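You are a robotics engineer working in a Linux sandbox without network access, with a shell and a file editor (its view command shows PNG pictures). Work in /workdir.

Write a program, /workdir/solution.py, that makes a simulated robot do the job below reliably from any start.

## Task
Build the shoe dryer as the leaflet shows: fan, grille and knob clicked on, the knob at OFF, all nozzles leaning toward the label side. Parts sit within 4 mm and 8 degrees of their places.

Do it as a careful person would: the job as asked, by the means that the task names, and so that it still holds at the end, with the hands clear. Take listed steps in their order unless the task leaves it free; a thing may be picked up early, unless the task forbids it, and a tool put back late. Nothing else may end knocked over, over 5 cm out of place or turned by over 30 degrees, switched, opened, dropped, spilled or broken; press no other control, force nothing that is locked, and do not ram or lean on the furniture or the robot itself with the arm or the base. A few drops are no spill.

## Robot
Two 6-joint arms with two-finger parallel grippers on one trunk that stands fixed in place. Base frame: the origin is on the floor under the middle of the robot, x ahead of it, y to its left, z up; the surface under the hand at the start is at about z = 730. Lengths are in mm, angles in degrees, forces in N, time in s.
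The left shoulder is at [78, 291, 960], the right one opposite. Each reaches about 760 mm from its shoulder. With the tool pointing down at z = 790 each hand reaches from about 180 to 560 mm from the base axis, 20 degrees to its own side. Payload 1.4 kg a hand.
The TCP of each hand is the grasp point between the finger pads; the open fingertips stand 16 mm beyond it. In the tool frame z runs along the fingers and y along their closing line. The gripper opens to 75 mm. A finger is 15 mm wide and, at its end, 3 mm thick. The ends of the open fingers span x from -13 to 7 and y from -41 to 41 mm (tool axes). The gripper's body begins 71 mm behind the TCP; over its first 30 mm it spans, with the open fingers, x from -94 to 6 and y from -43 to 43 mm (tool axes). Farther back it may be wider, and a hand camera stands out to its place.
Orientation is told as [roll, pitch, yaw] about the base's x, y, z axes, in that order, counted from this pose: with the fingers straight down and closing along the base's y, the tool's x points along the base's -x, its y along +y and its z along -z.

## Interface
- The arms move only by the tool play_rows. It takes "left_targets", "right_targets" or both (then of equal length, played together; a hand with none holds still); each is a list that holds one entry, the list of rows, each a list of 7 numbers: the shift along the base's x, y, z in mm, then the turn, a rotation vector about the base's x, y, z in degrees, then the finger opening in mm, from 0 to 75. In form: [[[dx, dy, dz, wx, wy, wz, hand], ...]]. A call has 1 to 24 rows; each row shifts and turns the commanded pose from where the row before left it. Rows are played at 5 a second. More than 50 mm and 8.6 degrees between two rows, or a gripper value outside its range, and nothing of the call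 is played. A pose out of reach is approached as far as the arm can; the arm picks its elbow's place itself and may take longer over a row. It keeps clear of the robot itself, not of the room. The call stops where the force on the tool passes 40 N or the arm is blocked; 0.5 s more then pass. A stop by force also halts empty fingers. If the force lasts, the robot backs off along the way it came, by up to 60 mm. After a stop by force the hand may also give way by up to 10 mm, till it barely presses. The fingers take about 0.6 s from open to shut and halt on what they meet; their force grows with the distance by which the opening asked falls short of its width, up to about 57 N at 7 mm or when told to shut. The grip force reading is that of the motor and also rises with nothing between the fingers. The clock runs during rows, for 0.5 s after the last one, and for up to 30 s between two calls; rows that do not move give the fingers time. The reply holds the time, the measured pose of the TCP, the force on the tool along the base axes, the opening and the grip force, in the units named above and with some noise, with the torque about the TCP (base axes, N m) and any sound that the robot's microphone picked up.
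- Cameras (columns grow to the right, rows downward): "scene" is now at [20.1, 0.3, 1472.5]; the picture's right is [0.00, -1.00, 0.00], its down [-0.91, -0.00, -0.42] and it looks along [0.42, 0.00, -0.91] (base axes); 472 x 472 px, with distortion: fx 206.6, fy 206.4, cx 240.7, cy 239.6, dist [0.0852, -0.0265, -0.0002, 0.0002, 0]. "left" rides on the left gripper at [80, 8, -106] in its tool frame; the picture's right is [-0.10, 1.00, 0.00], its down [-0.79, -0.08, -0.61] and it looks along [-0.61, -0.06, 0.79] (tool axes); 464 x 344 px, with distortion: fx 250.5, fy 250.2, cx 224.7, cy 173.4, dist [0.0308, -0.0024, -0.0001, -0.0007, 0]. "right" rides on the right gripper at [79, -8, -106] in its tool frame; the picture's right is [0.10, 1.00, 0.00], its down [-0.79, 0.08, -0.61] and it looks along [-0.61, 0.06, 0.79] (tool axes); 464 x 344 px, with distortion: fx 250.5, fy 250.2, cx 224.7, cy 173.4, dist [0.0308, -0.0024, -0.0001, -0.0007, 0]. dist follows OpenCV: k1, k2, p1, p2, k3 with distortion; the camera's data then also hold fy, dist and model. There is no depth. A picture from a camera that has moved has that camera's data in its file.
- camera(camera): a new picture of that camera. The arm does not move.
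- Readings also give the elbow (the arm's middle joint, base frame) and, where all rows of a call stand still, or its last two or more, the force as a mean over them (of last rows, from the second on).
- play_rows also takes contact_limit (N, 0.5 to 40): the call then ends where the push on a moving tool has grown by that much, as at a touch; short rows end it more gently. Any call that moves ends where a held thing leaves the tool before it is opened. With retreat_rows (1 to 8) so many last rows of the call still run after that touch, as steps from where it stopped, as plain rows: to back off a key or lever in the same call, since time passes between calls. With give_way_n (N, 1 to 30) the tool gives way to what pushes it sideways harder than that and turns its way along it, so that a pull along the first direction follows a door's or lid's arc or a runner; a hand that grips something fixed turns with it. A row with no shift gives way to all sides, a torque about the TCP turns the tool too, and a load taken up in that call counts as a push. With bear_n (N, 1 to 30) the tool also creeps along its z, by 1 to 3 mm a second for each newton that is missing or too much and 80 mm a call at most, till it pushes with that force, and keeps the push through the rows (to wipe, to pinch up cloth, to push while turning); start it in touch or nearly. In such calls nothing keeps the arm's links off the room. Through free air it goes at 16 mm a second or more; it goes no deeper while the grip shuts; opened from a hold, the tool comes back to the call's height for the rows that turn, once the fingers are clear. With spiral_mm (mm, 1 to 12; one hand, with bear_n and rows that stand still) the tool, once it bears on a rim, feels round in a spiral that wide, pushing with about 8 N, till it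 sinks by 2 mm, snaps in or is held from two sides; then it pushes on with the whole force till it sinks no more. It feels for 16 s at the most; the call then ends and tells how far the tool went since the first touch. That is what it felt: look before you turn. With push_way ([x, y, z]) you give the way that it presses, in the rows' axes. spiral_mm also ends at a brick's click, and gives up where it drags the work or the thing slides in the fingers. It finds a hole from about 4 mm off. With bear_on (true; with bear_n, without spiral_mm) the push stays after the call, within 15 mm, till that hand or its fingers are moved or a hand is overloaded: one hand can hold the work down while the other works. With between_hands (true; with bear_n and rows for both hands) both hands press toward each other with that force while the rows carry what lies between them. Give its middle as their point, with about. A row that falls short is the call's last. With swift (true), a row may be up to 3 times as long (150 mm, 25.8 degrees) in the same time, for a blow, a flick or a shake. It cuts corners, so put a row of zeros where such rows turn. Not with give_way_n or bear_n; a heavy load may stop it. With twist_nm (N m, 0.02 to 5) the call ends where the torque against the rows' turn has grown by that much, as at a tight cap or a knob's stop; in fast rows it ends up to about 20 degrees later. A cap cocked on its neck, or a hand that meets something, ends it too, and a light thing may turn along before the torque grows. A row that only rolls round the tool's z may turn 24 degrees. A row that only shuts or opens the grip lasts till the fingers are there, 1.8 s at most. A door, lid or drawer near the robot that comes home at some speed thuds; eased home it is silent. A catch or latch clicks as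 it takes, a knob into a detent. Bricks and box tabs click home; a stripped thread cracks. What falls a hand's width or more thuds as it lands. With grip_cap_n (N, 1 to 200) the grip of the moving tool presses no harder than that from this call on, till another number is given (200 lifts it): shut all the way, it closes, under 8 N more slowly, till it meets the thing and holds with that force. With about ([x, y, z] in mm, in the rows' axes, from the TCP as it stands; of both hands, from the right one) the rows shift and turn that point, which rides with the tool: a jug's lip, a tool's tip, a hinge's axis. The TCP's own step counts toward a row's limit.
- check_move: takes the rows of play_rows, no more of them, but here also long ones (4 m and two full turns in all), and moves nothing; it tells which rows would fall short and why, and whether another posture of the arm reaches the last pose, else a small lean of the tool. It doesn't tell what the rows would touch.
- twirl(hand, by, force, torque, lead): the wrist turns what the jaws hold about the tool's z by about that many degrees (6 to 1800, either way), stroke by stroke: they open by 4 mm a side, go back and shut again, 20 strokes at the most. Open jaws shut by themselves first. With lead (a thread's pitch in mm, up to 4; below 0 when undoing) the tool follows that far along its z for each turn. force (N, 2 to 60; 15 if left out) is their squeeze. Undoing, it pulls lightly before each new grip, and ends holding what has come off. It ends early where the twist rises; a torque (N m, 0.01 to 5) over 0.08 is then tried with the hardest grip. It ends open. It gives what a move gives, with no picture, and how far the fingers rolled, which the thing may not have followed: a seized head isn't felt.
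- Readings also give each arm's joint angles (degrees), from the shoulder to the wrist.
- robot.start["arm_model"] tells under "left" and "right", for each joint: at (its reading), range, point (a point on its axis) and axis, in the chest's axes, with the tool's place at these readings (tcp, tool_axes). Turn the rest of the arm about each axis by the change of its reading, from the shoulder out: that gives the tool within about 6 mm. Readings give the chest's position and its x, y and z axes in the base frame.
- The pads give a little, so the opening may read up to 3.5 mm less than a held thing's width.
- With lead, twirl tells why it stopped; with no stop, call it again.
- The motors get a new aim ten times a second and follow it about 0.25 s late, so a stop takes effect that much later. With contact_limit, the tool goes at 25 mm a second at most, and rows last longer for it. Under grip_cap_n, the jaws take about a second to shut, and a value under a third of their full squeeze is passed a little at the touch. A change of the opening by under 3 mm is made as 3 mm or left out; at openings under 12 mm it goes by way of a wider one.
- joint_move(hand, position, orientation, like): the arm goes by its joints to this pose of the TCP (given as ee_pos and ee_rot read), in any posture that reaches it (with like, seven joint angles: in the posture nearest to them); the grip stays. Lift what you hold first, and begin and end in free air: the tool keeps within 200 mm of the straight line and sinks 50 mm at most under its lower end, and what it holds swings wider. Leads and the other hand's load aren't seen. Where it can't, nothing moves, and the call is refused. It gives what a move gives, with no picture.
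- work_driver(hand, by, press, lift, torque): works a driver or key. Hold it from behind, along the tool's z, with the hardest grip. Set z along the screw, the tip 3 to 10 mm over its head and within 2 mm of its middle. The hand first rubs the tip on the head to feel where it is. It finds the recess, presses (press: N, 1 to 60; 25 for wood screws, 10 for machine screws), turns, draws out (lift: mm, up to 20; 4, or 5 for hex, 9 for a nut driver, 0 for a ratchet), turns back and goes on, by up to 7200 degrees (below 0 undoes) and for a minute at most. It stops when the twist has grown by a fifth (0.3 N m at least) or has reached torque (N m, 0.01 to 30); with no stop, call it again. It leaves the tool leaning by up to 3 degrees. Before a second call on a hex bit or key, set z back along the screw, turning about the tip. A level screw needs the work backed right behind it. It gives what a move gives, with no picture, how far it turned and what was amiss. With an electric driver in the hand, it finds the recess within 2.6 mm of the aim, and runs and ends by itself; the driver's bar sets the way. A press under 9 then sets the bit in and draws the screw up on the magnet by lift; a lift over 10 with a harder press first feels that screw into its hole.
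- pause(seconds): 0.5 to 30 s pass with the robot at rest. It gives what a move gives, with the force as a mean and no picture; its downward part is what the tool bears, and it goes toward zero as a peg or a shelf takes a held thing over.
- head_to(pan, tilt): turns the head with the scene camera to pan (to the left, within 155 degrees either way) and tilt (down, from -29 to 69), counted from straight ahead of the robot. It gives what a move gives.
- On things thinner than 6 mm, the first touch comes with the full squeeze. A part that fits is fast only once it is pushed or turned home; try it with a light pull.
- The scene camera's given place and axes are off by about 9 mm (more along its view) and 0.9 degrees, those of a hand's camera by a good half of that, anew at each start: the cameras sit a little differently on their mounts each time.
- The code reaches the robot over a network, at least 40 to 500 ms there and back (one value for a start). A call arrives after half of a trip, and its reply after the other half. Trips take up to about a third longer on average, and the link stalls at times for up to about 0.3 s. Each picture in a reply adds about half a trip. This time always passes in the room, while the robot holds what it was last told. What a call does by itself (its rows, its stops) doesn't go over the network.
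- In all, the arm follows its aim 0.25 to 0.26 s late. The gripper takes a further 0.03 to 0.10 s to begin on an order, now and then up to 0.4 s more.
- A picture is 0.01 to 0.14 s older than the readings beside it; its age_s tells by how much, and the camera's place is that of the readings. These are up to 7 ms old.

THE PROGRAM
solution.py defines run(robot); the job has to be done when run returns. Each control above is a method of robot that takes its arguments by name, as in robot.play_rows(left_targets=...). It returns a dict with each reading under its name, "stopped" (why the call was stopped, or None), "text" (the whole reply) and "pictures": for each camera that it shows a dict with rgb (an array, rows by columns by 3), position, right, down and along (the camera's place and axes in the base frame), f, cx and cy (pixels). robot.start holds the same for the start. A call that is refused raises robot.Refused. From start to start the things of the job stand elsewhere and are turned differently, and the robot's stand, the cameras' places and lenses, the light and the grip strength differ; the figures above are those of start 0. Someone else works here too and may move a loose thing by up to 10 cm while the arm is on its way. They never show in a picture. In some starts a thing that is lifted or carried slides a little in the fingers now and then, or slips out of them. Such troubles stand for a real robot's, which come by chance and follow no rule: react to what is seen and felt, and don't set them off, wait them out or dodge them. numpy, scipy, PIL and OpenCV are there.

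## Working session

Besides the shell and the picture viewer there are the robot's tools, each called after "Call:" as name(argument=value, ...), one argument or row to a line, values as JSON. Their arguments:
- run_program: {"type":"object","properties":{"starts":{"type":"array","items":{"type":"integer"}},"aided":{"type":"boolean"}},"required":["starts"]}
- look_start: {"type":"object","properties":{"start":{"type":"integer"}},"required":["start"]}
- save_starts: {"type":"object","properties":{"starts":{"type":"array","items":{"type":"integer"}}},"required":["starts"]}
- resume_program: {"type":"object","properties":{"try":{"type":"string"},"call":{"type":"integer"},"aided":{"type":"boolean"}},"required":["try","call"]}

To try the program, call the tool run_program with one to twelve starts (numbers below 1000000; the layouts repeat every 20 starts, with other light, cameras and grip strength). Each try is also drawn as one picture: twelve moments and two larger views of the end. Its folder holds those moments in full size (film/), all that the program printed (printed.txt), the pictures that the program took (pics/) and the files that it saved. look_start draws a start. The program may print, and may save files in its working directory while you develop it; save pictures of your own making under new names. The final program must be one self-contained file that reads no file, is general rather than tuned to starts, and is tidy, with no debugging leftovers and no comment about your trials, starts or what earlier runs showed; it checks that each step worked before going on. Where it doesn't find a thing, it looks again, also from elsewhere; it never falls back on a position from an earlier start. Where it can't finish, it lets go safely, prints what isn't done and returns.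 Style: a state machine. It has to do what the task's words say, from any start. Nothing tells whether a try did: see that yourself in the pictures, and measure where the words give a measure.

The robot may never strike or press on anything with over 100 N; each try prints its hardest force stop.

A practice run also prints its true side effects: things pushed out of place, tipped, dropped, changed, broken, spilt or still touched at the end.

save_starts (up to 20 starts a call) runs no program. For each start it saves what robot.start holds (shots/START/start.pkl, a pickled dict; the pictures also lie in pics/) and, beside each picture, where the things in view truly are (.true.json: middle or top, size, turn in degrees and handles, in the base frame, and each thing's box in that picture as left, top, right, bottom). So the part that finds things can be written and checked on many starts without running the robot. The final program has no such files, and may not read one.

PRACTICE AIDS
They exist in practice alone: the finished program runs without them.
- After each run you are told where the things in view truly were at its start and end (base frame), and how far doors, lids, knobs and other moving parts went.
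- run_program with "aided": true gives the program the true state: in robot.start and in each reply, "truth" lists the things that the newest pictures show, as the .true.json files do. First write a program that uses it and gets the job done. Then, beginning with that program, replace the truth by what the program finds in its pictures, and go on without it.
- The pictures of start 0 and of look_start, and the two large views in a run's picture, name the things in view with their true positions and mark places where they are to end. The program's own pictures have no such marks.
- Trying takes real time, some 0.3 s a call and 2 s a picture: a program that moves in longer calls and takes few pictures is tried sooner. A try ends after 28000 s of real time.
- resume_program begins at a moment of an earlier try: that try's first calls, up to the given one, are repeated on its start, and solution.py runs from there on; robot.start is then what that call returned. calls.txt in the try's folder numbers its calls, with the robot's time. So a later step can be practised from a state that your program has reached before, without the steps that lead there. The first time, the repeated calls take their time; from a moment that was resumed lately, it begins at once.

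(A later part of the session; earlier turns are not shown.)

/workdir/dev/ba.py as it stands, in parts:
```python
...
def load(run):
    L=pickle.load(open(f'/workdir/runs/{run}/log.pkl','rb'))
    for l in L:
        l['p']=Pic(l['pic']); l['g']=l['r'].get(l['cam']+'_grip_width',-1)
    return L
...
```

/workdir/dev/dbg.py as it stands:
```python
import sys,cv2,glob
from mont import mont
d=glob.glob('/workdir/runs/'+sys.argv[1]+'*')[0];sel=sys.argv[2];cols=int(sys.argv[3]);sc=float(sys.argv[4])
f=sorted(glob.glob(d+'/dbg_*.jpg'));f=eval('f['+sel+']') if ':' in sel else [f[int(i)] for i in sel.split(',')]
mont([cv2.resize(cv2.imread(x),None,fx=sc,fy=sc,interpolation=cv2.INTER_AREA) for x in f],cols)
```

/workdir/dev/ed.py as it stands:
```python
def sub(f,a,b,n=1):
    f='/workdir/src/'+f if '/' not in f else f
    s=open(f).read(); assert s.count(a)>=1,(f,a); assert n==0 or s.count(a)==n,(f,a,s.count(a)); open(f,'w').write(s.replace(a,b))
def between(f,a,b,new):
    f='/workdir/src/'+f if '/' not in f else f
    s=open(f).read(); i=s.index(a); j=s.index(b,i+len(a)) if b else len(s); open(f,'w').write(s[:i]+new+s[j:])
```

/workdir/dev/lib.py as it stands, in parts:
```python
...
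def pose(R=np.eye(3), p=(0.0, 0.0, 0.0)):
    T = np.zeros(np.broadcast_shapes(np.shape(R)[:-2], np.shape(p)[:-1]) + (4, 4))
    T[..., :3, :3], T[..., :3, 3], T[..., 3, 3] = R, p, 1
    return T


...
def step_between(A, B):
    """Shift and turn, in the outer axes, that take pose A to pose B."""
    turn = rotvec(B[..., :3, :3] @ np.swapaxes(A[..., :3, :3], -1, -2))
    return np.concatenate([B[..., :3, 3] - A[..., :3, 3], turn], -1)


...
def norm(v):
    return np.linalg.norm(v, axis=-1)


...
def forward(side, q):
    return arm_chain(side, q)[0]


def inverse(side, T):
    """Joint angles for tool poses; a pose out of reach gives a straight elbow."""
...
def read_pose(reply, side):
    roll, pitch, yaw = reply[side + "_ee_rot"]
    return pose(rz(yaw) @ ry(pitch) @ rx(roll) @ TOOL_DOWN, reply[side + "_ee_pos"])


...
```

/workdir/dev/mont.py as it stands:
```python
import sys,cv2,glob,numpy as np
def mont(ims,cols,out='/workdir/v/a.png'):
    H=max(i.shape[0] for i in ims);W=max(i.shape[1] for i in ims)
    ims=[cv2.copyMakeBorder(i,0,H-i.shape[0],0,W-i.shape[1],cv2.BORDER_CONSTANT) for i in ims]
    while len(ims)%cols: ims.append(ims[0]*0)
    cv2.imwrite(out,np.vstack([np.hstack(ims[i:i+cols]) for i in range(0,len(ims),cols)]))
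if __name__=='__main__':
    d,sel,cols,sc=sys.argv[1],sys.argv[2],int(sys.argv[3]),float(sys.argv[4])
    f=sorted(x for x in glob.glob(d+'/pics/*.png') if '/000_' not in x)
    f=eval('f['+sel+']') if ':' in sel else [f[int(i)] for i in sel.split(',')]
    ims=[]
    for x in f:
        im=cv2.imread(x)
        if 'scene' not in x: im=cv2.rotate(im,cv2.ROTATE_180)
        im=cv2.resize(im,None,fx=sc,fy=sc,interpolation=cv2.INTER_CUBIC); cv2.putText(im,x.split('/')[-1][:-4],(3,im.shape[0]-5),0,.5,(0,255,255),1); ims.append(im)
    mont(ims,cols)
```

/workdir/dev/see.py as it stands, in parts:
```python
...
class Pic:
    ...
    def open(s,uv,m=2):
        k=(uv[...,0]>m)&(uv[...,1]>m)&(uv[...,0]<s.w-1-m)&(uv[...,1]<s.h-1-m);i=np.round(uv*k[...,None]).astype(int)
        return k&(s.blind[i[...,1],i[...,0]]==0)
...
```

Call:
run_program(
  starts=[10],
)

```text
start 10: the program ran to its end; ended at 389 s after 215 calls; force stops 0; side effects: none; picture: runs/017_start10/film.png
truly, at the start (base frame, mm): white dryer base middle [485.0, -30.0, 775.0], turned -90.0 degrees; blue air filter middle [304.0, 143.0, 747.0], turned 126.0 degrees; short air tube middle [515.0, 224.0, 777.0], turned 49.0 degrees; small orange nozzle middle [378.0, 155.0, 771.0], turned 151.0 degrees; small orange nozzle middle [308.0, -266.0, 771.0], turned -147.0 degrees; long air tube middle [543.0, 336.0, 805.0], turned 12.0 degrees; large orange nozzle middle [451.0, 340.0, 780.0], turned 153.0 degrees; long air tube middle [470.0, -297.0, 805.0], turned -169.0 degrees; large orange nozzle middle [345.0, -540.0, 752.0], turned -118.0 degrees; black fan rotor middle [334.0, 47.0, 754.0], turned -134.0 degrees; grey fan grille middle [289.0, -64.0, 749.0], turned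 115.0 degrees; black timer knob middle [282.0, -149.0, 748.0], turned 121.0 degrees; brown work board middle [430.0, -30.0, 744.0], turned -90.0 degrees
truly, at the end (base frame, mm): white dryer base middle [486.0, -30.0, 775.0], turned -90.0 degrees; blue air filter middle [448.0, 2.0, 808.0], turned 91.0 degrees; short air tube middle [515.0, 224.0, 777.0], turned 49.0 degrees; small orange nozzle middle [378.0, 155.0, 771.0], turned 151.0 degrees; short air tube middle [642.0, -343.0, 746.0], turned -179.0 degrees; long air tube middle [543.0, 336.0, 805.0], turned 12.0 degrees; large orange nozzle middle [451.0, 340.0, 780.0], turned 153.0 degrees; long air tube middle [470.0, -297.0, 805.0], turned -169.0 degrees; large orange nozzle middle [345.0, -540.0, 752.0], turned -118.0 degrees; black fan rotor middle [448.0, 3.0, 784.0], turned -120.0 degrees; grey fan grille middle [446.0, 2.0, 814.0], turned -164.0 degrees; black timer knob middle [444.0, -73.0, 810.0], turned -81.0 degrees; brown work board middle [430.0, -30.0, 744.0], turned -90.0 degrees; dryer leaflet middle [811.0, -52.0, 863.0], turned -89.0 degrees
-1.45  3.1   9.03  0.78  0.71 -0.03] [-0.2, 1.1, 7.2] None []
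push 14 [-1.56  2.89  8.08  1.34  0.53 -0.04] [-0.6, 1.6, 13.0] None []
push 20 [-1.56  2.92  6.78  1.9  -0.04 -0.04] [-3.0, 0.5, 18.9] None []
push 28 [-1.74  3.46  5.23  2.29 -0.36 -0.14] [-5.4, 0.4, 24.9] None []
pause [-1.71  3.6   5.24  2.41 -0.43 -0.14] [-4.7, 1.6, 24.7] None []
ease [-1.43  3.78  7.44  2.41 -0.43 -0.14] [-3.8, -1.0, 10.1] None []
inhand 29 0.84 [ 0.1  -0.14  0.54 -0.2  -0.24 -0.03]
end [-1.34  3.61  7.98  2.21 -0.67 -0.18] [-3.8, -1.0, 10.1] None []
opened [  2.07   1.69 -12.04   0.19   0.05  -0.01]
look knob 39 0.1 [ 0.07 -0.1  -0.06  0.02  0.   -0.02]
seated [-1.27  3.52  7.91  2.23 -0.66 -0.2 ]
===== grille
[('right', [291.0, -64.0, 740.0], 0), ('right', [448.0, 2.0, 800.0], 0)]
look grille 77 0.86 [-0.26  0.77  1.1   0.01 -0.02  0.25]
look grille 85 0.9 [-0.78 -0.4   0.11  0.   -0.02 -0.01]
at [-0.19 -0.05 -0.02 -0.18 -0.01 -0.12]
width 55.8 57 39.6
inhand 72 1.0 [ 0.14  0.22  0.38 -0.02 -0.05  0.  ]
inhand 73 0.9 [ 0.08  0.05 -0.23  0.18 -0.06 -0.04]
{'base': True} ('base', 165, 0.92, 1.66, 2.52)
hover [  -0.09   -0.32   36.85    0.2    -0.4  -150.06] [0.1, -1.1, -0.4] None []
inhand 73 0.88 [ 0.04  0.01 -0.06  0.18 -0.18 -0.05]
{'base': True} ('base', 171, 0.94, 1.42, 1.6)
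hover [   0.11   -0.22   24.57   -0.24   -0.15 -150.07] [1.7, 1.4, 0.6] None []
inhand 73 0.82 [ 0.07  0.03 -0.07  0.08  0.05 -0.02]
{'base': True} ('base', 164, 0.94, 1.94, 1.22)
hover [   0.69    0.87   20.21    0.2     0.2  -150.02] [-0.6, -1.4, 0.3] None []
ready [   1.67   -1.32   15.91    0.26   -0.6  -150.01] [0.4, 0.2, -0.3] None []
push 3 [   0.12    0.28    5.29   -0.06    0.14 -150.03] [2.2, 2.0, 3.9] None []
push 8 [   0.42    0.85    4.22   -0.09    0.82 -150.04] [2.3, 2.0, 7.7] None []
push 14 [   0.2     0.94    3.64    0.27    1.06 -150.03] [2.3, 3.1, 11.2] None []
push 20 [   0.41    0.84    1.91    0.72    2.03 -150.12] [-2.9, 0.3, 16.7] None []
push 28 [   0.69    1.32    0.5     1.63    2.83 -150.09] [-5.3, -1.1, 23.8] None []
pause [   0.71    1.44    0.5     1.76    2.86 -150.09] [-4.8, -1.3, 22.9] None []
ease [   0.79    1.51    2.5     1.76    2.86 -150.09] [-5.4, -2.4, 11.8] None []
inhand 72 0.51 [ 0.58  0.06 -0.05 -0.1  -0.72  0.01]
end [   0.32    1.18    2.43    0.79    2.74 -150.07] [-5.4, -2.4, 11.8] None []
opened [-0.04  1.22 -6.9   0.45  0.82 -0.21]
look grille 89 0.57 [-0.02  1.79  3.42 -0.16 -0.43  0.13]
seated [   1.23   -0.49    5.8     0.17    2.79 -149.93]
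```

```bash
cd /workdir && cut -c1-240 runs/017_start10/printed.txt | grep -v "^{'base': True" | head -90; cd dev; python3 dbg.py 017 0:16 4 .45
```

```text
===== fan
[('left', [336.0, 47.0, 740.0], 20), ('left', [448.0, 2.0, 765.0], 20)]
look fan 65 0.62 [-0.63 -1.17 -0.38  0.01 -0.07  0.2 ]
look fan 74 0.68 [ 0.71  0.18 -0.31  0.06 -0.12 -0.01]
at [-0.2   0.38 -0.48  0.08 -0.03  0.13]
width 10.5 11.8 37.0
inhand 62 0.53 [ 0.42  0.07 -0.5   0.28  0.17 -0.13]
inhand 54 0.39 [-0.13  0.1   0.02 -0.02  0.16 -0.01]
hover [-0.6   0.46 61.45 -0.04  0.25 60.08] [-3.3, 1.9, 0.0] None []
inhand 55 0.23 [-0.04  0.28  0.08  0.15 -0.02 -0.  ]
hover [-0.33 -0.13 48.47  0.02  0.07 60.02] [0.1, 0.6, -0.5] None []
inhand 54 0.16 [-0.03 -0.05  0.02  0.07  0.05 -0.02]
hover [-0.14  0.19 43.43  0.21  0.13 59.98] [-0.2, 0.1, -0.2] None []
ready [-0.14  0.19 43.43  0.21  0.13 59.98] [-0.2, 0.1, -0.2] None []
deep [ 0.01  0.16 14.69 -0.02  0.13 59.92] [-1.6, 1.5, 0.2] None []
push 3 [ 0.24 -0.08  5.23  0.02 -0.2  59.99] [1.8, -1.2, 4.3] None []
push 8 [ 0.27 -0.02  4.86  0.07 -0.3  59.99] [1.4, -0.3, 7.5] None []
push 14 [ 0.33  0.39  4.51  0.16 -0.49 59.99] [-1.1, 1.2, 13.2] None []
push 20 [ 0.71  0.49  3.65  0.25 -0.67 59.98] [-5.8, 3.7, 18.3] None []
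push 28 [ 0.77  0.16  2.32  0.21 -0.58 59.88] [-8.2, 5.4, 26.8] None ['heard: snap']
pause [ 0.77  0.16  2.22  0.21 -0.58 59.88] [-8.8, 6.0, 25.2] None []
ease [ 0.66  0.34  3.43  0.21 -0.58 59.78] [-5.6, 4.2, 10.8] None []
inhand 55 0.04 [-0.18 -0.12  0.14  0.29  0.51 -0.01]
end [ 0.67  0.12  3.56  0.21  0.04 59.77] [-5.6, 4.2, 10.8] None []
opened [ 0.22 -1.57 -0.92 -0.42  0.05  0.06]
look fan 13 0.07 [-0.02 -0.09 -0.3   0.01 -0.01 -0.01]
seated [ 0.74  0.1   3.26  0.23  0.03 59.76]
===== filter
[('right', [306.0, 143.0, 740.0], 10), ('right', [448.0, 2.0, 800.0], 10)]
look filter 57 0.96 [-0.19  0.43 -0.94 -0.06  0.12 -0.28]
look filter 64 1.0 [ 0.51 -1.33 -0.25 -0.03  0.03 -0.04]
at [-0.51 -0.45  0.27 -0.06 -0.05 -0.09]
width 43.4 44.4 12.2
inhand 54 1.0 [-0.61  0.13  0.43 -0.07  0.96 -0.01]
inhand 55 1.0 [-0.12  0.02  0.07 -0.12  0.18  0.  ]
hover [ -0.42   0.41  28.94  -0.21   0.03 120.19] [-2.4, -2.7, -0.3] None []
inhand 54 0.94 [ 0.12 -0.1  -0.06 -0.    0.07  0.  ]
hover [  1.19  -1.03  13.04  -0.47   0.29 120.  ] [-0.8, -0.4, 0.1] None []
inhand 54 0.96 [-0.06  0.03  0.03 -0.01 -0.   -0.02]
hover [  0.06  -0.16   9.89   0.17  -0.15 119.86] [-1.0, -0.7, -0.1] None []
ready [  0.99  -0.95   7.02  -0.41   0.07 120.13] [1.2, 1.9, -0.6] None []
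push 2 [  0.68  -0.86   1.8   -0.14   0.05 120.14] [1.9, 2.4, 3.8] None []
push 4 [  0.98  -0.66   1.61  -0.14   0.05 120.04] [3.7, 2.7, 5.2] None []
push 7 [  0.8   -0.61   1.31  -0.1   -0.12 120.03] [5.2, 4.5, 6.5] None []
pause [  0.9   -0.61   1.31  -0.1   -0.12 120.03] [4.0, 2.8, 5.9] None []
ease [  0.8   -0.71   1.51  -0.1   -0.12 120.13] [2.3, 2.2, 4.7] None []
inhand 54 0.98 [ 0.1  -0.1  -0.94 -0.2   3.78 -0.09]
end [  0.83  -0.57   0.57  -4.18   1.96 119.98] [2.3, 2.2, 4.7] None []
opened [ 0.69  0.29 -0.24  0.28 -0.3  -0.08]
look filter 38 0.84 [-0.44 -0.15 -0.42  0.18  0.2  -0.03]
seated [  1.2   -0.9    0.18  -4.28   2.26 119.94]
===== knob
[('right', [284.0, -149.0, 740.0], 0), ('right', [444.0, -74.0, 800.0], 0)]
look knob 38 0.86 [-0.51 -0.18  0.09 -0.   -0.    0.13]
look knob 43 0.84 [ 0.98  0.36 -0.32 -0.03 -0.01  0.02]
at [-0.09  0.05  0.32 -0.05  0.41  0.16]
width 25.4 26.6 40.0
inhand 28 1.0 [-0.22  0.74 -0.02  0.19  0.03  0.  ]
inhand 28 1.0 [-0.07 -0.04 -0.14 -0.01  0.03 -0.01]
hover [ 1.13 -1.13 30.82 -0.19 -0.   -0.2 ] [0.4, 0.5, -0.1] None []
inhand 28 0.97 [-0.04 -0.03 -0.05 -0.02  0.03 -0.01]
hover [-0.28 -0.1  20.21 -0.18 -0.03  0.19] [-2.1, -1.4, 0.4] None []
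inhand 28 0.92 [ 0.02 -0.01 -0.01 -0.02 -0.   -0.01]
hover [ 0.1  -0.56 12.37 -0.12 -0.01 -0.29] [2.2, 0.8, -0.4] None []
ready [-0.01  1.15 15.86  0.11  0.24 -0.11] [-1.0, 0.2, -0.9] None []
push 3 [-1.45  3.07  9.52  0.69  0.68 -0.03] [2.7, 1.1, 4.5] None []
push 8 [-1.45  3.1   9.03  0.78  0.71 -0.03] [-0.2, 1.1, 7.2] None []
push 14 [-1.56  2.89  8.08  1.34  0.53 -0.04] [-0.6, 1.6, 13.0] None []
push 20 [-1.56  2.92  6.78  1.9  -0.04 -0.04] [-3.0, 0.5, 18.9] None []
push 28 [-1.74  3.46  5.23  2.29 -0.36 -0.14] [-5.4, 0.4, 24.9] None []
pause [-1.71  3.6   5.24  2.41 -0.43 -0.14] [-4.7, 1.6, 24.7] None []
ease [-1.43  3.78  7.44  2.41 -0.43 -0.14] [-3.8, -1.0, 10.1] None []
inhand 29 0.84 [ 0.1  -0.14  0.54 -0.2  -0.24 -0.03]
end [-1.34  3.61  7.98  2.21 -0.67 -0.18] [-3.8, -1.0, 10.1] None []
opened [  2.07   1.69 -12.04   0.19   0.05  -0.01]
look knob 39 0.1 [ 0.07 -0.1  -0.06  0.02  0.   -0.02]
seated [-1.27  3.52  7.91  2.23 -0.66 -0.2 ]
===== grille
[('right', [291.0, -64.0, 740.0], 0), ('right', [448.0, 2.0, 800.0], 0)]
look grille 77 0.86 [-0.26  0.77  1.1   0.01 -0.02  0.25]
look grille 85 0.9 [-0.78 -0.4   0.11  0.   -0.02 -0.01]
at [-0.19 -0.05 -0.02 -0.18 -0.01 -0.12]
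width 55.8 57 39.6
inhand 72 1.0 [ 0.14  0.22  0.38 -0.02 -0.05  0.  ]
inhand 73 0.9 [ 0.08  0.05 -0.23  0.18 -0.06 -0.04]
hover [  -0.09   -0.32   36.85    0.2    -0.4  -150.06] [0.1, -1.1, -0.4] None []
inhand 73 0.88 [ 0.04  0.01 -0.06  0.18 -0.18 -0.05]
hover [   0.11   -0.22   24.57   -0.24   -0.15 -150.07] [1.7, 1.4, 0.6] None []
inhand 73 0.82 [ 0.07  0.03 -0.07  0.08  0.05 -0.02]
hover [   0.69    0.87   20.21    0.2     0.2  -150.02] [-0.6, -1.4, 0.3] None []
```

View /workdir/v/a.png

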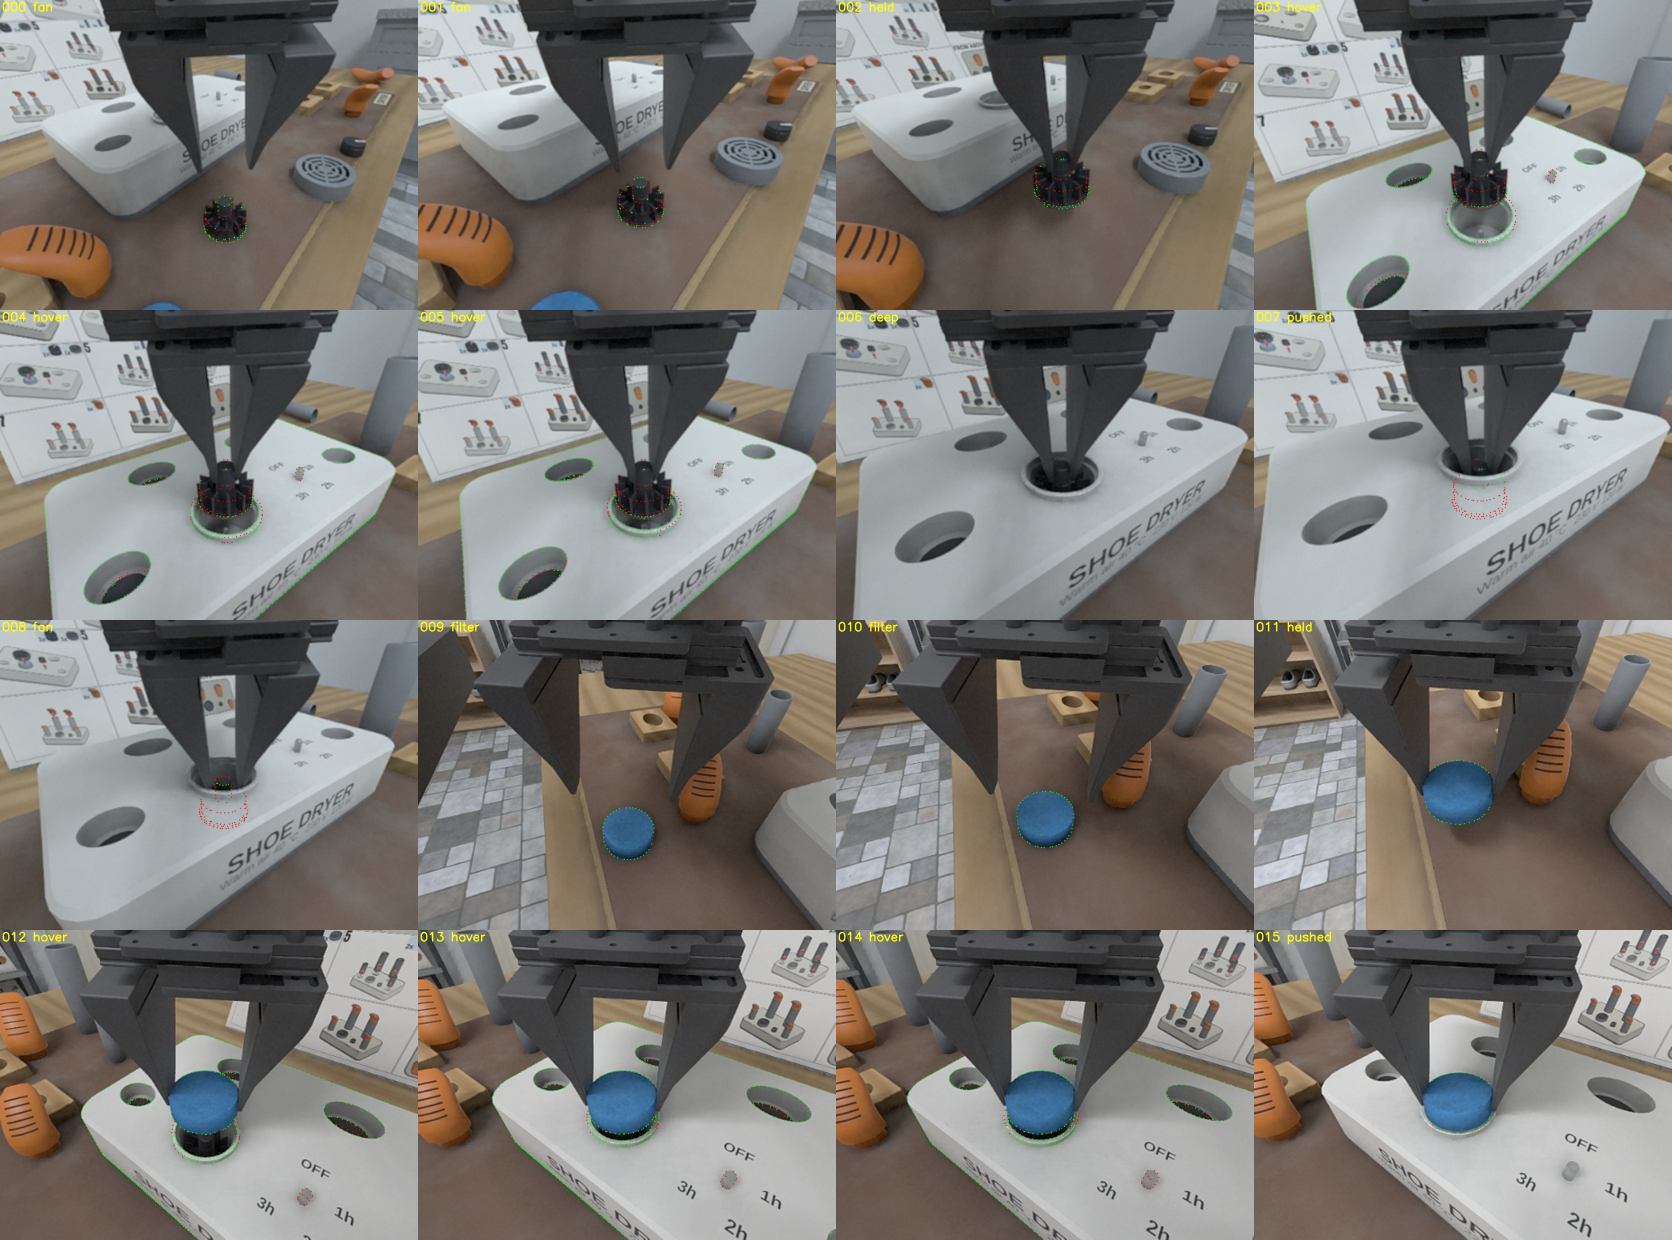

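```bash
cd /workdir/dev
cat > ../solution.py <<'E'
import sys,pickle,time,re
sys.path.insert(0,'/workdir/dev')
from t22 import *
def run(robot):
    rng=np.random.default_rng(0);out=[];r=robot.start
    for side in SIDE:
        cmd=read_pose(robot.start,side)
        def go(B,rest=1,n=None):
            nonlocal cmd,r
            s=step_between(cmd,B);n=n or int(max(norm(s[:3])/40,norm(s[3:])/7))+1
            r=robot.play_rows(**{side+'_targets':[[[*map(float,s/n),40.]]*n+[[0]*6+[40.]]*rest]});cmd=B
            out.append((side,cmd,{k:v for k,v in r.items() if k!='pictures'}))
        for p,R in (((400,SIDE[side]*120,930),rz(-20*SIDE[side])),((540,SIDE[side]*150,960),rz(-15*SIDE[side])@ry(-35))):
            A=pose(R@TOOL_DOWN,p);go(A);q0=inverse(side,A);q=q0.copy()
            for k in range(22):
                q=q+rng.normal(0,1,6)*rng.choice([.15,.4,1.2])-.3*(q-q0);go(forward(side,q),rest=(1,3)[k%2],n=(1,2)[k%4>1])
        go(read_pose(robot.start,side))
    pickle.dump(out,open('fric.pkl','wb'))
E
```

```text
(no output)
```

Call:
run_program(
  starts=[3,12,15],
)

```text
start 3: the program ran to its end; ended at 160 s after 94 calls; force stops 0; side effects: none; picture: runs/018_start3/film.png
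truly, at the start (base frame, mm): white dryer base middle [544.0, -44.0, 775.0], turned -96.0 degrees; blue air filter middle [324.0, 174.0, 747.0], turned -16.0 degrees; short air tube middle [624.0, 261.0, 777.0], turned 171.0 degrees; small orange nozzle middle [493.0, 238.0, 771.0], turned -94.0 degrees; short air tube middle [543.0, -283.0, 777.0], turned -34.0 degrees; small orange nozzle middle [417.0, -262.0, 775.0], turned -91.0 degrees; long air tube middle [624.0, 194.0, 805.0], turned -156.0 degrees; large orange nozzle middle [493.0, 324.0, 780.0], turned -86.0 degrees; long air tube middle [382.0, -417.0, 805.0], turned -124.0 degrees; large orange nozzle middle [469.0, -389.0, 756.0], turned -18.0 degrees; black fan rotor middle [343.0, 306.0, 754.0], turned 55.0 degrees; grey fan grille middle [355.0, -56.0, 749.0], turned -2.0 degrees; black timer knob middle [345.0, -186.0, 748.0], turned -83.0 degrees; brown work board middle [466.0, -33.0, 744.0], turned -91.0 degrees
truly, at the end (base frame, mm): white dryer base middle [544.0, -44.0, 775.0], turned -96.0 degrees; blue air filter middle [324.0, 174.0, 747.0], turned -16.0 degrees; short air tube middle [624.0, 261.0, 777.0], turned 171.0 degrees; small orange nozzle middle [493.0, 238.0, 771.0], turned -94.0 degrees; short air tube middle [543.0, -283.0, 777.0], turned -34.0 degrees; small orange nozzle middle [417.0, -262.0, 775.0], turned -91.0 degrees; long air tube middle [624.0, 194.0, 805.0], turned -156.0 degrees; large orange nozzle middle [493.0, 324.0, 780.0], turned -86.0 degrees; long air tube middle [382.0, -417.0, 805.0], turned -124.0 degrees; large orange nozzle middle [469.0, -389.0, 756.0], turned -18.0 degrees; black fan rotor middle [343.0, 306.0, 754.0], turned 55.0 degrees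; grey fan grille middle [355.0, -56.0, 749.0], turned -2.0 degrees; black timer knob middle [345.0, -186.0, 748.0], turned -83.0 degrees; brown work board middle [466.0, -33.0, 744.0], turned -91.0 degrees

start 12: the program ran to its end; ended at 125 s after 94 calls; force stops 0; side effects: none; picture: runs/018_start12/film.png
truly, at the start (base frame, mm): white dryer base middle [489.0, -85.0, 775.0], turned -92.0 degrees; blue air filter middle [325.0, 175.0, 747.0], turned 53.0 degrees; short air tube middle [562.0, 169.0, 777.0], turned 110.0 degrees; small orange nozzle middle [471.0, 141.0, 771.0], turned 169.0 degrees; short air tube middle [572.0, -297.0, 777.0], turned -116.0 degrees; small orange nozzle middle [462.0, -332.0, 771.0], turned 27.0 degrees; long air tube middle [595.0, 279.0, 805.0], turned 178.0 degrees; large orange nozzle middle [365.0, 263.0, 780.0], turned 148.0 degrees; long air tube middle [569.0, -477.0, 805.0], turned -163.0 degrees; large orange nozzle middle [436.0, -469.0, 780.0], turned -44.0 degrees; black fan rotor middle [318.0, 60.0, 754.0], turned 126.0 degrees; grey fan grille middle [296.0, -150.0, 749.0], turned -91.0 degrees; black timer knob middle [262.0, -261.0, 745.0], turned 91.0 degrees; brown work board middle [434.0, -83.0, 744.0], turned -92.0 degrees
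truly, at the end (base frame, mm): white dryer base middle [489.0, -85.0, 775.0], turned -92.0 degrees; blue air filter middle [325.0, 175.0, 747.0], turned 53.0 degrees; short air tube middle [562.0, 169.0, 777.0], turned 110.0 degrees; small orange nozzle middle [471.0, 141.0, 771.0], turned 169.0 degrees; short air tube middle [572.0, -297.0, 777.0], turned -116.0 degrees; small orange nozzle middle [462.0, -332.0, 771.0], turned 27.0 degrees; long air tube middle [595.0, 279.0, 805.0], turned 178.0 degrees; large orange nozzle middle [365.0, 263.0, 780.0], turned 148.0 degrees; long air tube middle [569.0, -477.0, 805.0], turned -163.0 degrees; large orange nozzle middle [436.0, -469.0, 780.0], turned -44.0 degrees; black fan rotor middle [318.0, 60.0, 754.0], turned 126.0 degrees; grey fan grille middle [296.0, -150.0, 749.0], turned -91.0 degrees; black timer knob middle [262.0, -261.0, 745.0], turned 91.0 degrees; brown work board middle [434.0, -83.0, 744.0], turned -92.0 degrees

start 15: the program ran to its end; ended at 132 s after 94 calls; force stops 0; side effects: none; picture: runs/018_start15/film.png
truly, at the start (base frame, mm): white dryer base middle [435.0, 70.0, 775.0], turned -90.0 degrees; blue air filter middle [209.0, 167.0, 744.0], turned 47.0 degrees; short air tube middle [489.0, 327.0, 777.0], turned 25.0 degrees; small orange nozzle middle [335.0, 300.0, 775.0], turned -90.0 degrees; short air tube middle [570.0, -225.0, 767.0], turned 166.0 degrees; small orange nozzle middle [399.0, -145.0, 771.0], turned 22.0 degrees; long air tube middle [488.0, 455.0, 805.0], turned 77.0 degrees; large orange nozzle middle [281.0, 444.0, 780.0], turned -38.0 degrees; long air tube middle [442.0, -349.0, 805.0], turned 141.0 degrees; large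 orange nozzle middle [401.0, -240.0, 780.0], turned 17.0 degrees; black fan rotor middle [423.0, 378.0, 754.0], turned -38.0 degrees; grey fan grille middle [240.0, 29.0, 749.0], turned 169.0 degrees; black timer knob middle [269.0, -111.0, 748.0], turned 36.0 degrees; brown work board middle [380.0, 70.0, 744.0], turned -90.0 degrees
truly, at the end (base frame, mm): white dryer base middle [435.0, 70.0, 775.0], turned -90.0 degrees; blue air filter middle [209.0, 167.0, 744.0], turned 47.0 degrees; short air tube middle [489.0, 327.0, 777.0], turned 25.0 degrees; small orange nozzle middle [335.0, 300.0, 775.0], turned -90.0 degrees; short air tube middle [570.0, -225.0, 767.0], turned 166.0 degrees; small orange nozzle middle [399.0, -145.0, 771.0], turned 22.0 degrees; long air tube middle [488.0, 455.0, 805.0], turned 77.0 degrees; large orange nozzle middle [281.0, 444.0, 780.0], turned -38.0 degrees; long air tube middle [442.0, -349.0, 805.0], turned 141.0 degrees; large orange nozzle middle [401.0, -240.0, 780.0], turned 17.0 degrees; black fan rotor middle [423.0, 378.0, 754.0], turned -38.0 degrees; grey fan grille middle [240.0, 29.0, 749.0], turned 169.0 degrees; black timer knob middle [269.0, -111.0, 748.0], turned 36.0 degrees; brown work board middle [380.0, 70.0, 744.0], turned -90.0 degrees
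```

```bash
cd /workdir/dev && cat > t26.py <<'E'
from t14 import *
import glob
def jac(side,q):
    return step_between(forward(side,q),forward(side,q+.01*np.eye(6))).T/.01
for f in sorted(glob.glob('../runs/018*/fric.pkl')):
  out=pickle.load(open(f,'rb'))
  for side in SIDE:
    O=[o for o in out if o[0]==side]
    for blk in (O[1:23],O[24:46]):
        qc=np.array([inverse(side,o[1]) for o in blk]);q=np.array([inverse(side,read_pose(o[2],side)) for o in blk]);e=qc-q
        tau=np.array([jac(side,qq).T@np.r_[np.array(o[2][side+'_ft_force'])/1000*57.3,o[2][side+'_moment']] for qq,o in zip(q,blk)])
        dq=np.diff(q,axis=0);res=[]
        for j in range(6):
            up=e[1:,j][dq[:,j]>.12];dn=e[1:,j][dq[:,j]<-.12];k=np.polyfit(e[:,j],tau[:,j],1);rr=np.std(e[:,j]-np.polyval(np.polyfit(tau[:,j],e[:,j],1),tau[:,j]))
            res.append('d%.2f m%.2f s%.2f k%.2f r%.2f'%((np.median(up)-np.median(dn))/2,(np.median(up)+np.median(dn))/2,(up.std()+dn.std())/2,k[0],rr))
        print(f[8:18],side[0],' | '.join(res))
print(np.c_[e[:,1],q[:,1],tau[:,1],e[:,3],q[:,3],tau[:,3]][:14]);print(blk[0][2]['text'])
E
python3 t26.py 2>/dev/null
```

```text
018_start1 l d0.19 m0.02 s0.12 k-0.14 r0.17 | d0.20 m-0.17 s0.23 k-0.32 r0.32 | d0.20 m0.24 s0.26 k-0.33 r0.30 | d0.10 m-0.11 s0.16 k-0.05 r0.23 | d0.17 m-0.05 s0.14 k-0.22 r0.20 | d0.19 m-0.13 s0.13 k-0.05 r0.18
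018_start1 l d0.18 m-0.06 s0.07 k-0.57 r0.17 | d0.30 m0.14 s0.23 k0.03 r0.33 | d-0.03 m-0.14 s0.34 k-0.29 r0.35 | d0.10 m-0.04 s0.19 k0.02 r0.29 | d0.19 m0.08 s0.16 k0.17 r0.20 | d0.22 m-0.02 s0.10 k-0.04 r0.22
018_start1 r d0.11 m-0.02 s0.10 k-0.41 r0.12 | d0.29 m-0.03 s0.25 k-0.28 r0.32 | d-0.05 m0.07 s0.34 k-0.02 r0.32 | d0.09 m-0.03 s0.21 k-0.33 r0.25 | d0.21 m0.02 s0.11 k0.02 r0.22 | d0.17 m0.02 s0.16 k-0.12 r0.15
018_start1 r d0.14 m-0.04 s0.09 k-0.40 r0.17 | d0.38 m0.02 s0.14 k-0.05 r0.37 | d0.03 m-0.15 s0.14 k-2.72 r0.12 | d0.05 m0.09 s0.18 k1.42 r0.16 | d0.23 m0.00 s0.11 k0.02 r0.22 | d0.06 m0.01 s0.13 k-0.10 r0.13
018_start1 l d0.13 m0.02 s0.13 k-0.09 r0.15 | d0.32 m-0.02 s0.21 k-0.06 r0.40 | d0.24 m0.03 s0.28 k0.10 r0.33 | d-0.03 m-0.02 s0.21 k-0.72 r0.19 | d0.19 m0.08 s0.09 k-0.04 r0.23 | d0.11 m-0.02 s0.10 k-0.07 r0.15
018_start1 l d0.13 m-0.08 s0.09 k0.05 r0.14 | d0.33 m0.04 s0.10 k-0.18 r0.28 | d0.10 m-0.29 s0.25 k0.63 r0.24 | d0.03 m0.09 s0.22 k-0.73 r0.28 | d0.16 m0.17 s0.20 k-0.03 r0.25 | d0.20 m0.00 s0.15 k-0.03 r0.22
018_start1 r d0.12 m-0.12 s0.10 k-0.43 r0.15 | d0.29 m0.15 s0.21 k-0.22 r0.31 | d-0.00 m-0.18 s0.40 k-0.36 r0.35 | d0.17 m0.14 s0.27 k0.01 r0.28 | d0.16 m0.07 s0.14 k-0.09 r0.24 | d0.07 m0.15 s0.11 k0.03 r0.15
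018_start1 r d0.17 m-0.11 s0.08 k0.03 r0.17 | d0.40 m0.01 s0.20 k-0.43 r0.34 | d0.03 m-0.08 s0.17 k-0.33 r0.28 | d0.15 m0.03 s0.20 k-0.51 r0.27 | d0.20 m0.01 s0.18 k-0.09 r0.24 | d0.15 m0.10 s0.15 k-0.03 r0.18
018_start3 l d0.17 m-0.02 s0.09 k-0.22 r0.16 | d0.32 m-0.15 s0.22 k-0.08 r0.39 | d0.13 m0.18 s0.17 k-0.77 r0.22 | d0.06 m-0.08 s0.16 k-0.16 r0.25 | d0.21 m0.01 s0.08 k-0.03 r0.23 | d0.14 m-0.08 s0.12 k-0.03 r0.18
018_start3 l d0.12 m-0.01 s0.08 k-0.46 r0.14 | d0.32 m-0.01 s0.17 k-0.26 r0.29 | d0.09 m-0.17 s0.24 k-1.24 r0.22 | d0.04 m-0.04 s0.30 k-0.07 r0.30 | d0.20 m0.02 s0.08 k-0.04 r0.19 | d0.22 m0.11 s0.12 k-0.03 r0.23
018_start3 r d0.14 m-0.03 s0.07 k-0.09 r0.14 | d0.38 m0.03 s0.12 k-0.44 r0.29 | d0.12 m-0.10 s0.22 k-0.22 r0.23 | d0.20 m0.09 s0.12 k-0.70 r0.22 | d0.26 m0.00 s0.12 k-0.03 r0.22 | d0.13 m0.12 s0.12 k0.00 r0.18
018_start3 r d0.17 m-0.08 s0.07 k-0.28 r0.16 | d0.42 m0.16 s0.23 k-0.19 r0.38 | d0.01 m-0.25 s0.17 k-0.48 r0.22 | d0.18 m0.36 s0.26 k-0.83 r0.23 | d0.16 m0.03 s0.11 k0.03 r0.19 | d0.18 m0.06 s0.10 k-0.07 r0.19
[[ 0.   29.56 -0.16  0.22 39.33 -0.31]
 [ 0.58 30.53 -0.27  0.18 38.68  0.19]
 [ 0.48 30.88 -0.25  0.58 38.96 -1.03]
 [-0.12 30.89 -0.15  0.49 39.13 -0.48]
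 [-0.38 30.35 -0.15  0.33 39.2  -0.29]
 [-0.29 30.22 -0.36  0.46 39.08 -0.42]
 [-0.18 29.78  0.3   0.1  39.06  0.04]
 [-0.24 29.58  0.15 -0.15 37.82 -0.2 ]
 [-0.16 29.41 -0.16  0.33 37.76 -0.29]
 [ 0.01 29.25  0.64  0.68 37.98  0.2 ]
 [-0.3  27.29 -0.36  0.2  39.47 -0.58]
 [-0.28 25.93  0.39  0.13 40.94  0.25]
 [ 0.71 26.13  0.33  0.2  40.33  0.68]
 [ 0.44 25.97 -0.42  0.64 41.81 -0.2 ]]
time_s: 121.8
left_ee_pos: [306.2, 138.3, 979.5]
left_ee_rot: [0.3, -0.5, -0.4]
left_ft_force: [-0.2, -0.4, 0.0]
left_moment: [0.09, -0.04, 0.0]
left_grip_width: 40.0
left_finger_force: 0.1
left_joint angles: [29.4, 12.9, 0.0, 90.3, 76.6, 90.5, 29.0]
left_elbow: [129.0, 261.1, 1216.8]
right_ee_pos: [539.3, -149.4, 956.5]
right_ee_rot: [0.1, -34.6, 14.6]
right_ft_force: [1.2, 0.8, 0.4]
right_moment: [0.0, 0.04, -0.04]
right_grip_width: 40.0
right_finger_force: 0.1
right_joint angles: [17.8, 29.5, 0.0, 76.6, 39.3, 91.7, 2.6]
right_elbow: [203.0, -254.0, 1190.2]
right joints allow a turn about the tool's z of: [120.0, -120.0]
chest position: [-0.1, -0.0, 960.1]
chest axes: [[1.0, 0.0, 0.0], [0.0, 1.0, 0.0], [0.0, 0.0, 1.0]]
head pan, tilt: [-8.9, 59.5]
```

```bash
cd /workdir/dev && cat > t27.py <<'E'
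from t14 import *
import glob
out=pickle.load(open('../runs/018_start3/fric.pkl','rb'));side='right'
blk=[o for o in out if o[0]==side][23:46]
qc=np.array([inverse(side,o[1]) for o in blk]);q=np.array([inverse(side,read_pose(o[2],side)) for o in blk]);e=qc-q
for i in range(1,len(blk)):
    print(' '.join('%5.2f'%x for x in qc[i]-qc[i-1]),'|',' '.join('%5.2f'%x for x in q[i]-q[i-1]),'|',' '.join('%5.2f'%x for x in e[i]),'|',step_between(read_pose(blk[i][2],side),blk[i][1]).round(1),(i-1)%2)
E
python3 t27.py
```

```text
-0.14  0.29 -0.13  0.14  0.08 -0.02 | -0.04 -0.02  0.31 -0.40 -0.03  0.12 | -0.25  0.00 -0.33  0.22  0.26  0.41 | [ 1.  -1.5  1.6  0.  -0.1  0.2] 0
-1.76  1.54 -0.04 -0.69  0.87  1.28 | -1.76  0.97  0.05 -0.65  0.79  1.28 | -0.25  0.58 -0.42  0.18  0.34  0.41 | [ 1.3 -1.2 -2.6 -0.   0.3  0.3] 1
 0.88  0.25  0.48  0.68 -0.50 -0.33 |  0.52  0.35  0.38  0.28 -0.13  0.05 |  0.11  0.48 -0.32  0.58 -0.03  0.02 | [-1.3  0.5 -3.1 -0.3  0.7  0.1] 0
 0.30 -0.58 -0.03  0.09 -0.15 -0.33 |  0.27  0.02  0.01  0.17  0.01 -0.15 |  0.14 -0.12 -0.36  0.49 -0.20 -0.16 | [-0.6  0.6  2.3 -0.1 -0.  -0.1] 1
-0.12 -0.81  0.38 -0.10  0.22 -0.70 |  0.07 -0.55  0.08  0.07 -0.03 -0.63 | -0.04 -0.38 -0.05  0.33  0.06 -0.22 | [-0.9 -0.3  3.   0.2 -0.1 -0.2] 0
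 0.09 -0.04 -0.04  0.01 -0.28  0.01 | -0.01 -0.13  0.14 -0.12  0.00  0.01 |  0.06 -0.29 -0.24  0.46 -0.22 -0.22 | [-0.7 -0.2  3.1 -0.  -0.1 -0.2] 1
 0.10 -0.34 -1.19 -0.38 -0.15  0.63 |  0.05 -0.44 -0.73 -0.03 -0.21  0.07 |  0.11 -0.18 -0.70  0.10 -0.16  0.35 | [ 2.3  1.   5.7 -0.1 -0.8  0.3] 0
 0.75 -0.25  0.07 -1.48  0.16  0.06 |  0.82 -0.20 -0.37 -1.24  0.01  0.27 |  0.04 -0.24 -0.27 -0.15 -0.00  0.13 | [ 1.4  0.8  4.   0.1 -0.6  0.1] 1
 0.23 -0.09  0.16  0.41 -0.25 -0.29 |  0.26 -0.17  0.14 -0.06 -0.30 -0.13 |  0.01 -0.16 -0.25  0.33  0.04 -0.03 | [-0.4  0.1  2.3  0.1 -0.1  0. ] 0
 1.52  0.01 -0.85  0.57  0.26 -0.90 |  1.44 -0.16 -0.07  0.22  0.30 -0.68 |  0.09  0.01 -1.02  0.68  0.01 -0.26 | [ 1.   1.4  5.1  0.3 -0.3 -0.1] 1
 0.81 -2.26  0.10  1.02 -1.68  0.61 |  0.79 -1.96 -0.78  1.50 -1.35  0.05 |  0.11 -0.30 -0.14  0.20 -0.33  0.31 | [-0.3 -0.3  3.  -0.3 -0.4  0.2] 0
-0.26 -1.35 -0.55  1.40  0.78 -0.02 | -0.12 -1.36 -0.53  1.47  0.36  0.11 | -0.02 -0.28 -0.16  0.13  0.10  0.18 | [-0.1 -0.1  3.1  0.1 -0.3  0.2] 1
-0.66  1.19  0.38 -0.54  0.21 -0.08 | -0.40  0.20  0.41 -0.61  0.04 -0.08 | -0.29  0.71 -0.19  0.20  0.27  0.18 | [ 0.9 -1.7 -5.2 -0.1  0.7  0. ] 0
 1.03 -0.43  2.69  1.92 -1.93 -0.14 |  0.68 -0.16  2.75  1.48 -1.56 -0.04 |  0.06  0.44 -0.26  0.64 -0.10  0.07 | [-1.4 -0.3 -3.1 -0.4  0.7  0.1] 1
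-0.79  0.74 -0.54 -0.95  0.82 -0.01 | -0.47  0.54 -0.42 -0.24  0.48 -0.02 | -0.26  0.64 -0.38 -0.06  0.24  0.08 | [ 2.3 -0.9 -2.8  0.1  0.2 -0.1] 0
-0.25  0.51  1.47  0.12  0.90 -0.33 | -0.27  0.32  1.80 -0.65  0.90 -0.15 | -0.24  0.84 -0.71  0.71  0.25 -0.09 | [ 0.5 -1.1 -3.7 -0.   0.9 -0.2] 1
 1.65  1.46 -0.95 -2.56  0.64 -1.20 |  1.24  2.02 -1.25 -1.42  0.82 -1.26 |  0.18  0.27 -0.41 -0.43  0.07 -0.04 | [ 2.5  2.8  1.   0.3 -0.5  0.2] 0
-1.06  0.09 -0.23  0.14  0.12  0.35 | -0.63  0.14 -0.40 -0.15  0.09  0.04 | -0.26  0.21 -0.24 -0.13  0.10  0.27 | [ 2.1 -1.5 -0.1 -0.  -0.2  0. ] 1
-0.73  0.17  0.68  0.20  0.93 -0.18 | -0.65  0.06  0.50 -0.21  0.75  0.03 | -0.34  0.32 -0.06  0.27  0.27  0.06 | [-0.1 -2.3 -2.7  0.   0.6 -0.1] 0
-0.32 -0.53 -0.49 -0.13 -1.08  0.86 | -0.46  0.03 -0.07 -0.01 -0.59  0.63 | -0.20 -0.24 -0.48  0.15 -0.22  0.29 | [ 2.2 -2.   4.7 -0.1 -0.6 -0.1] 1
-0.82 -0.90 -0.86  0.20  1.82  0.02 | -0.91 -0.62 -1.08  0.11  1.46 -0.01 | -0.11 -0.52 -0.26  0.25  0.13  0.33 | [ 0.3 -0.7  5.5  0.1 -0.5  0.2] 0
 0.41  0.61  0.27 -0.21 -0.23  0.19 |  0.21 -0.02  0.24 -0.31  0.02  0.33 |  0.10  0.11 -0.23  0.35 -0.12  0.19 | [-0.5  0.2 -0.1 -0.3  0.1  0.2] 1
```

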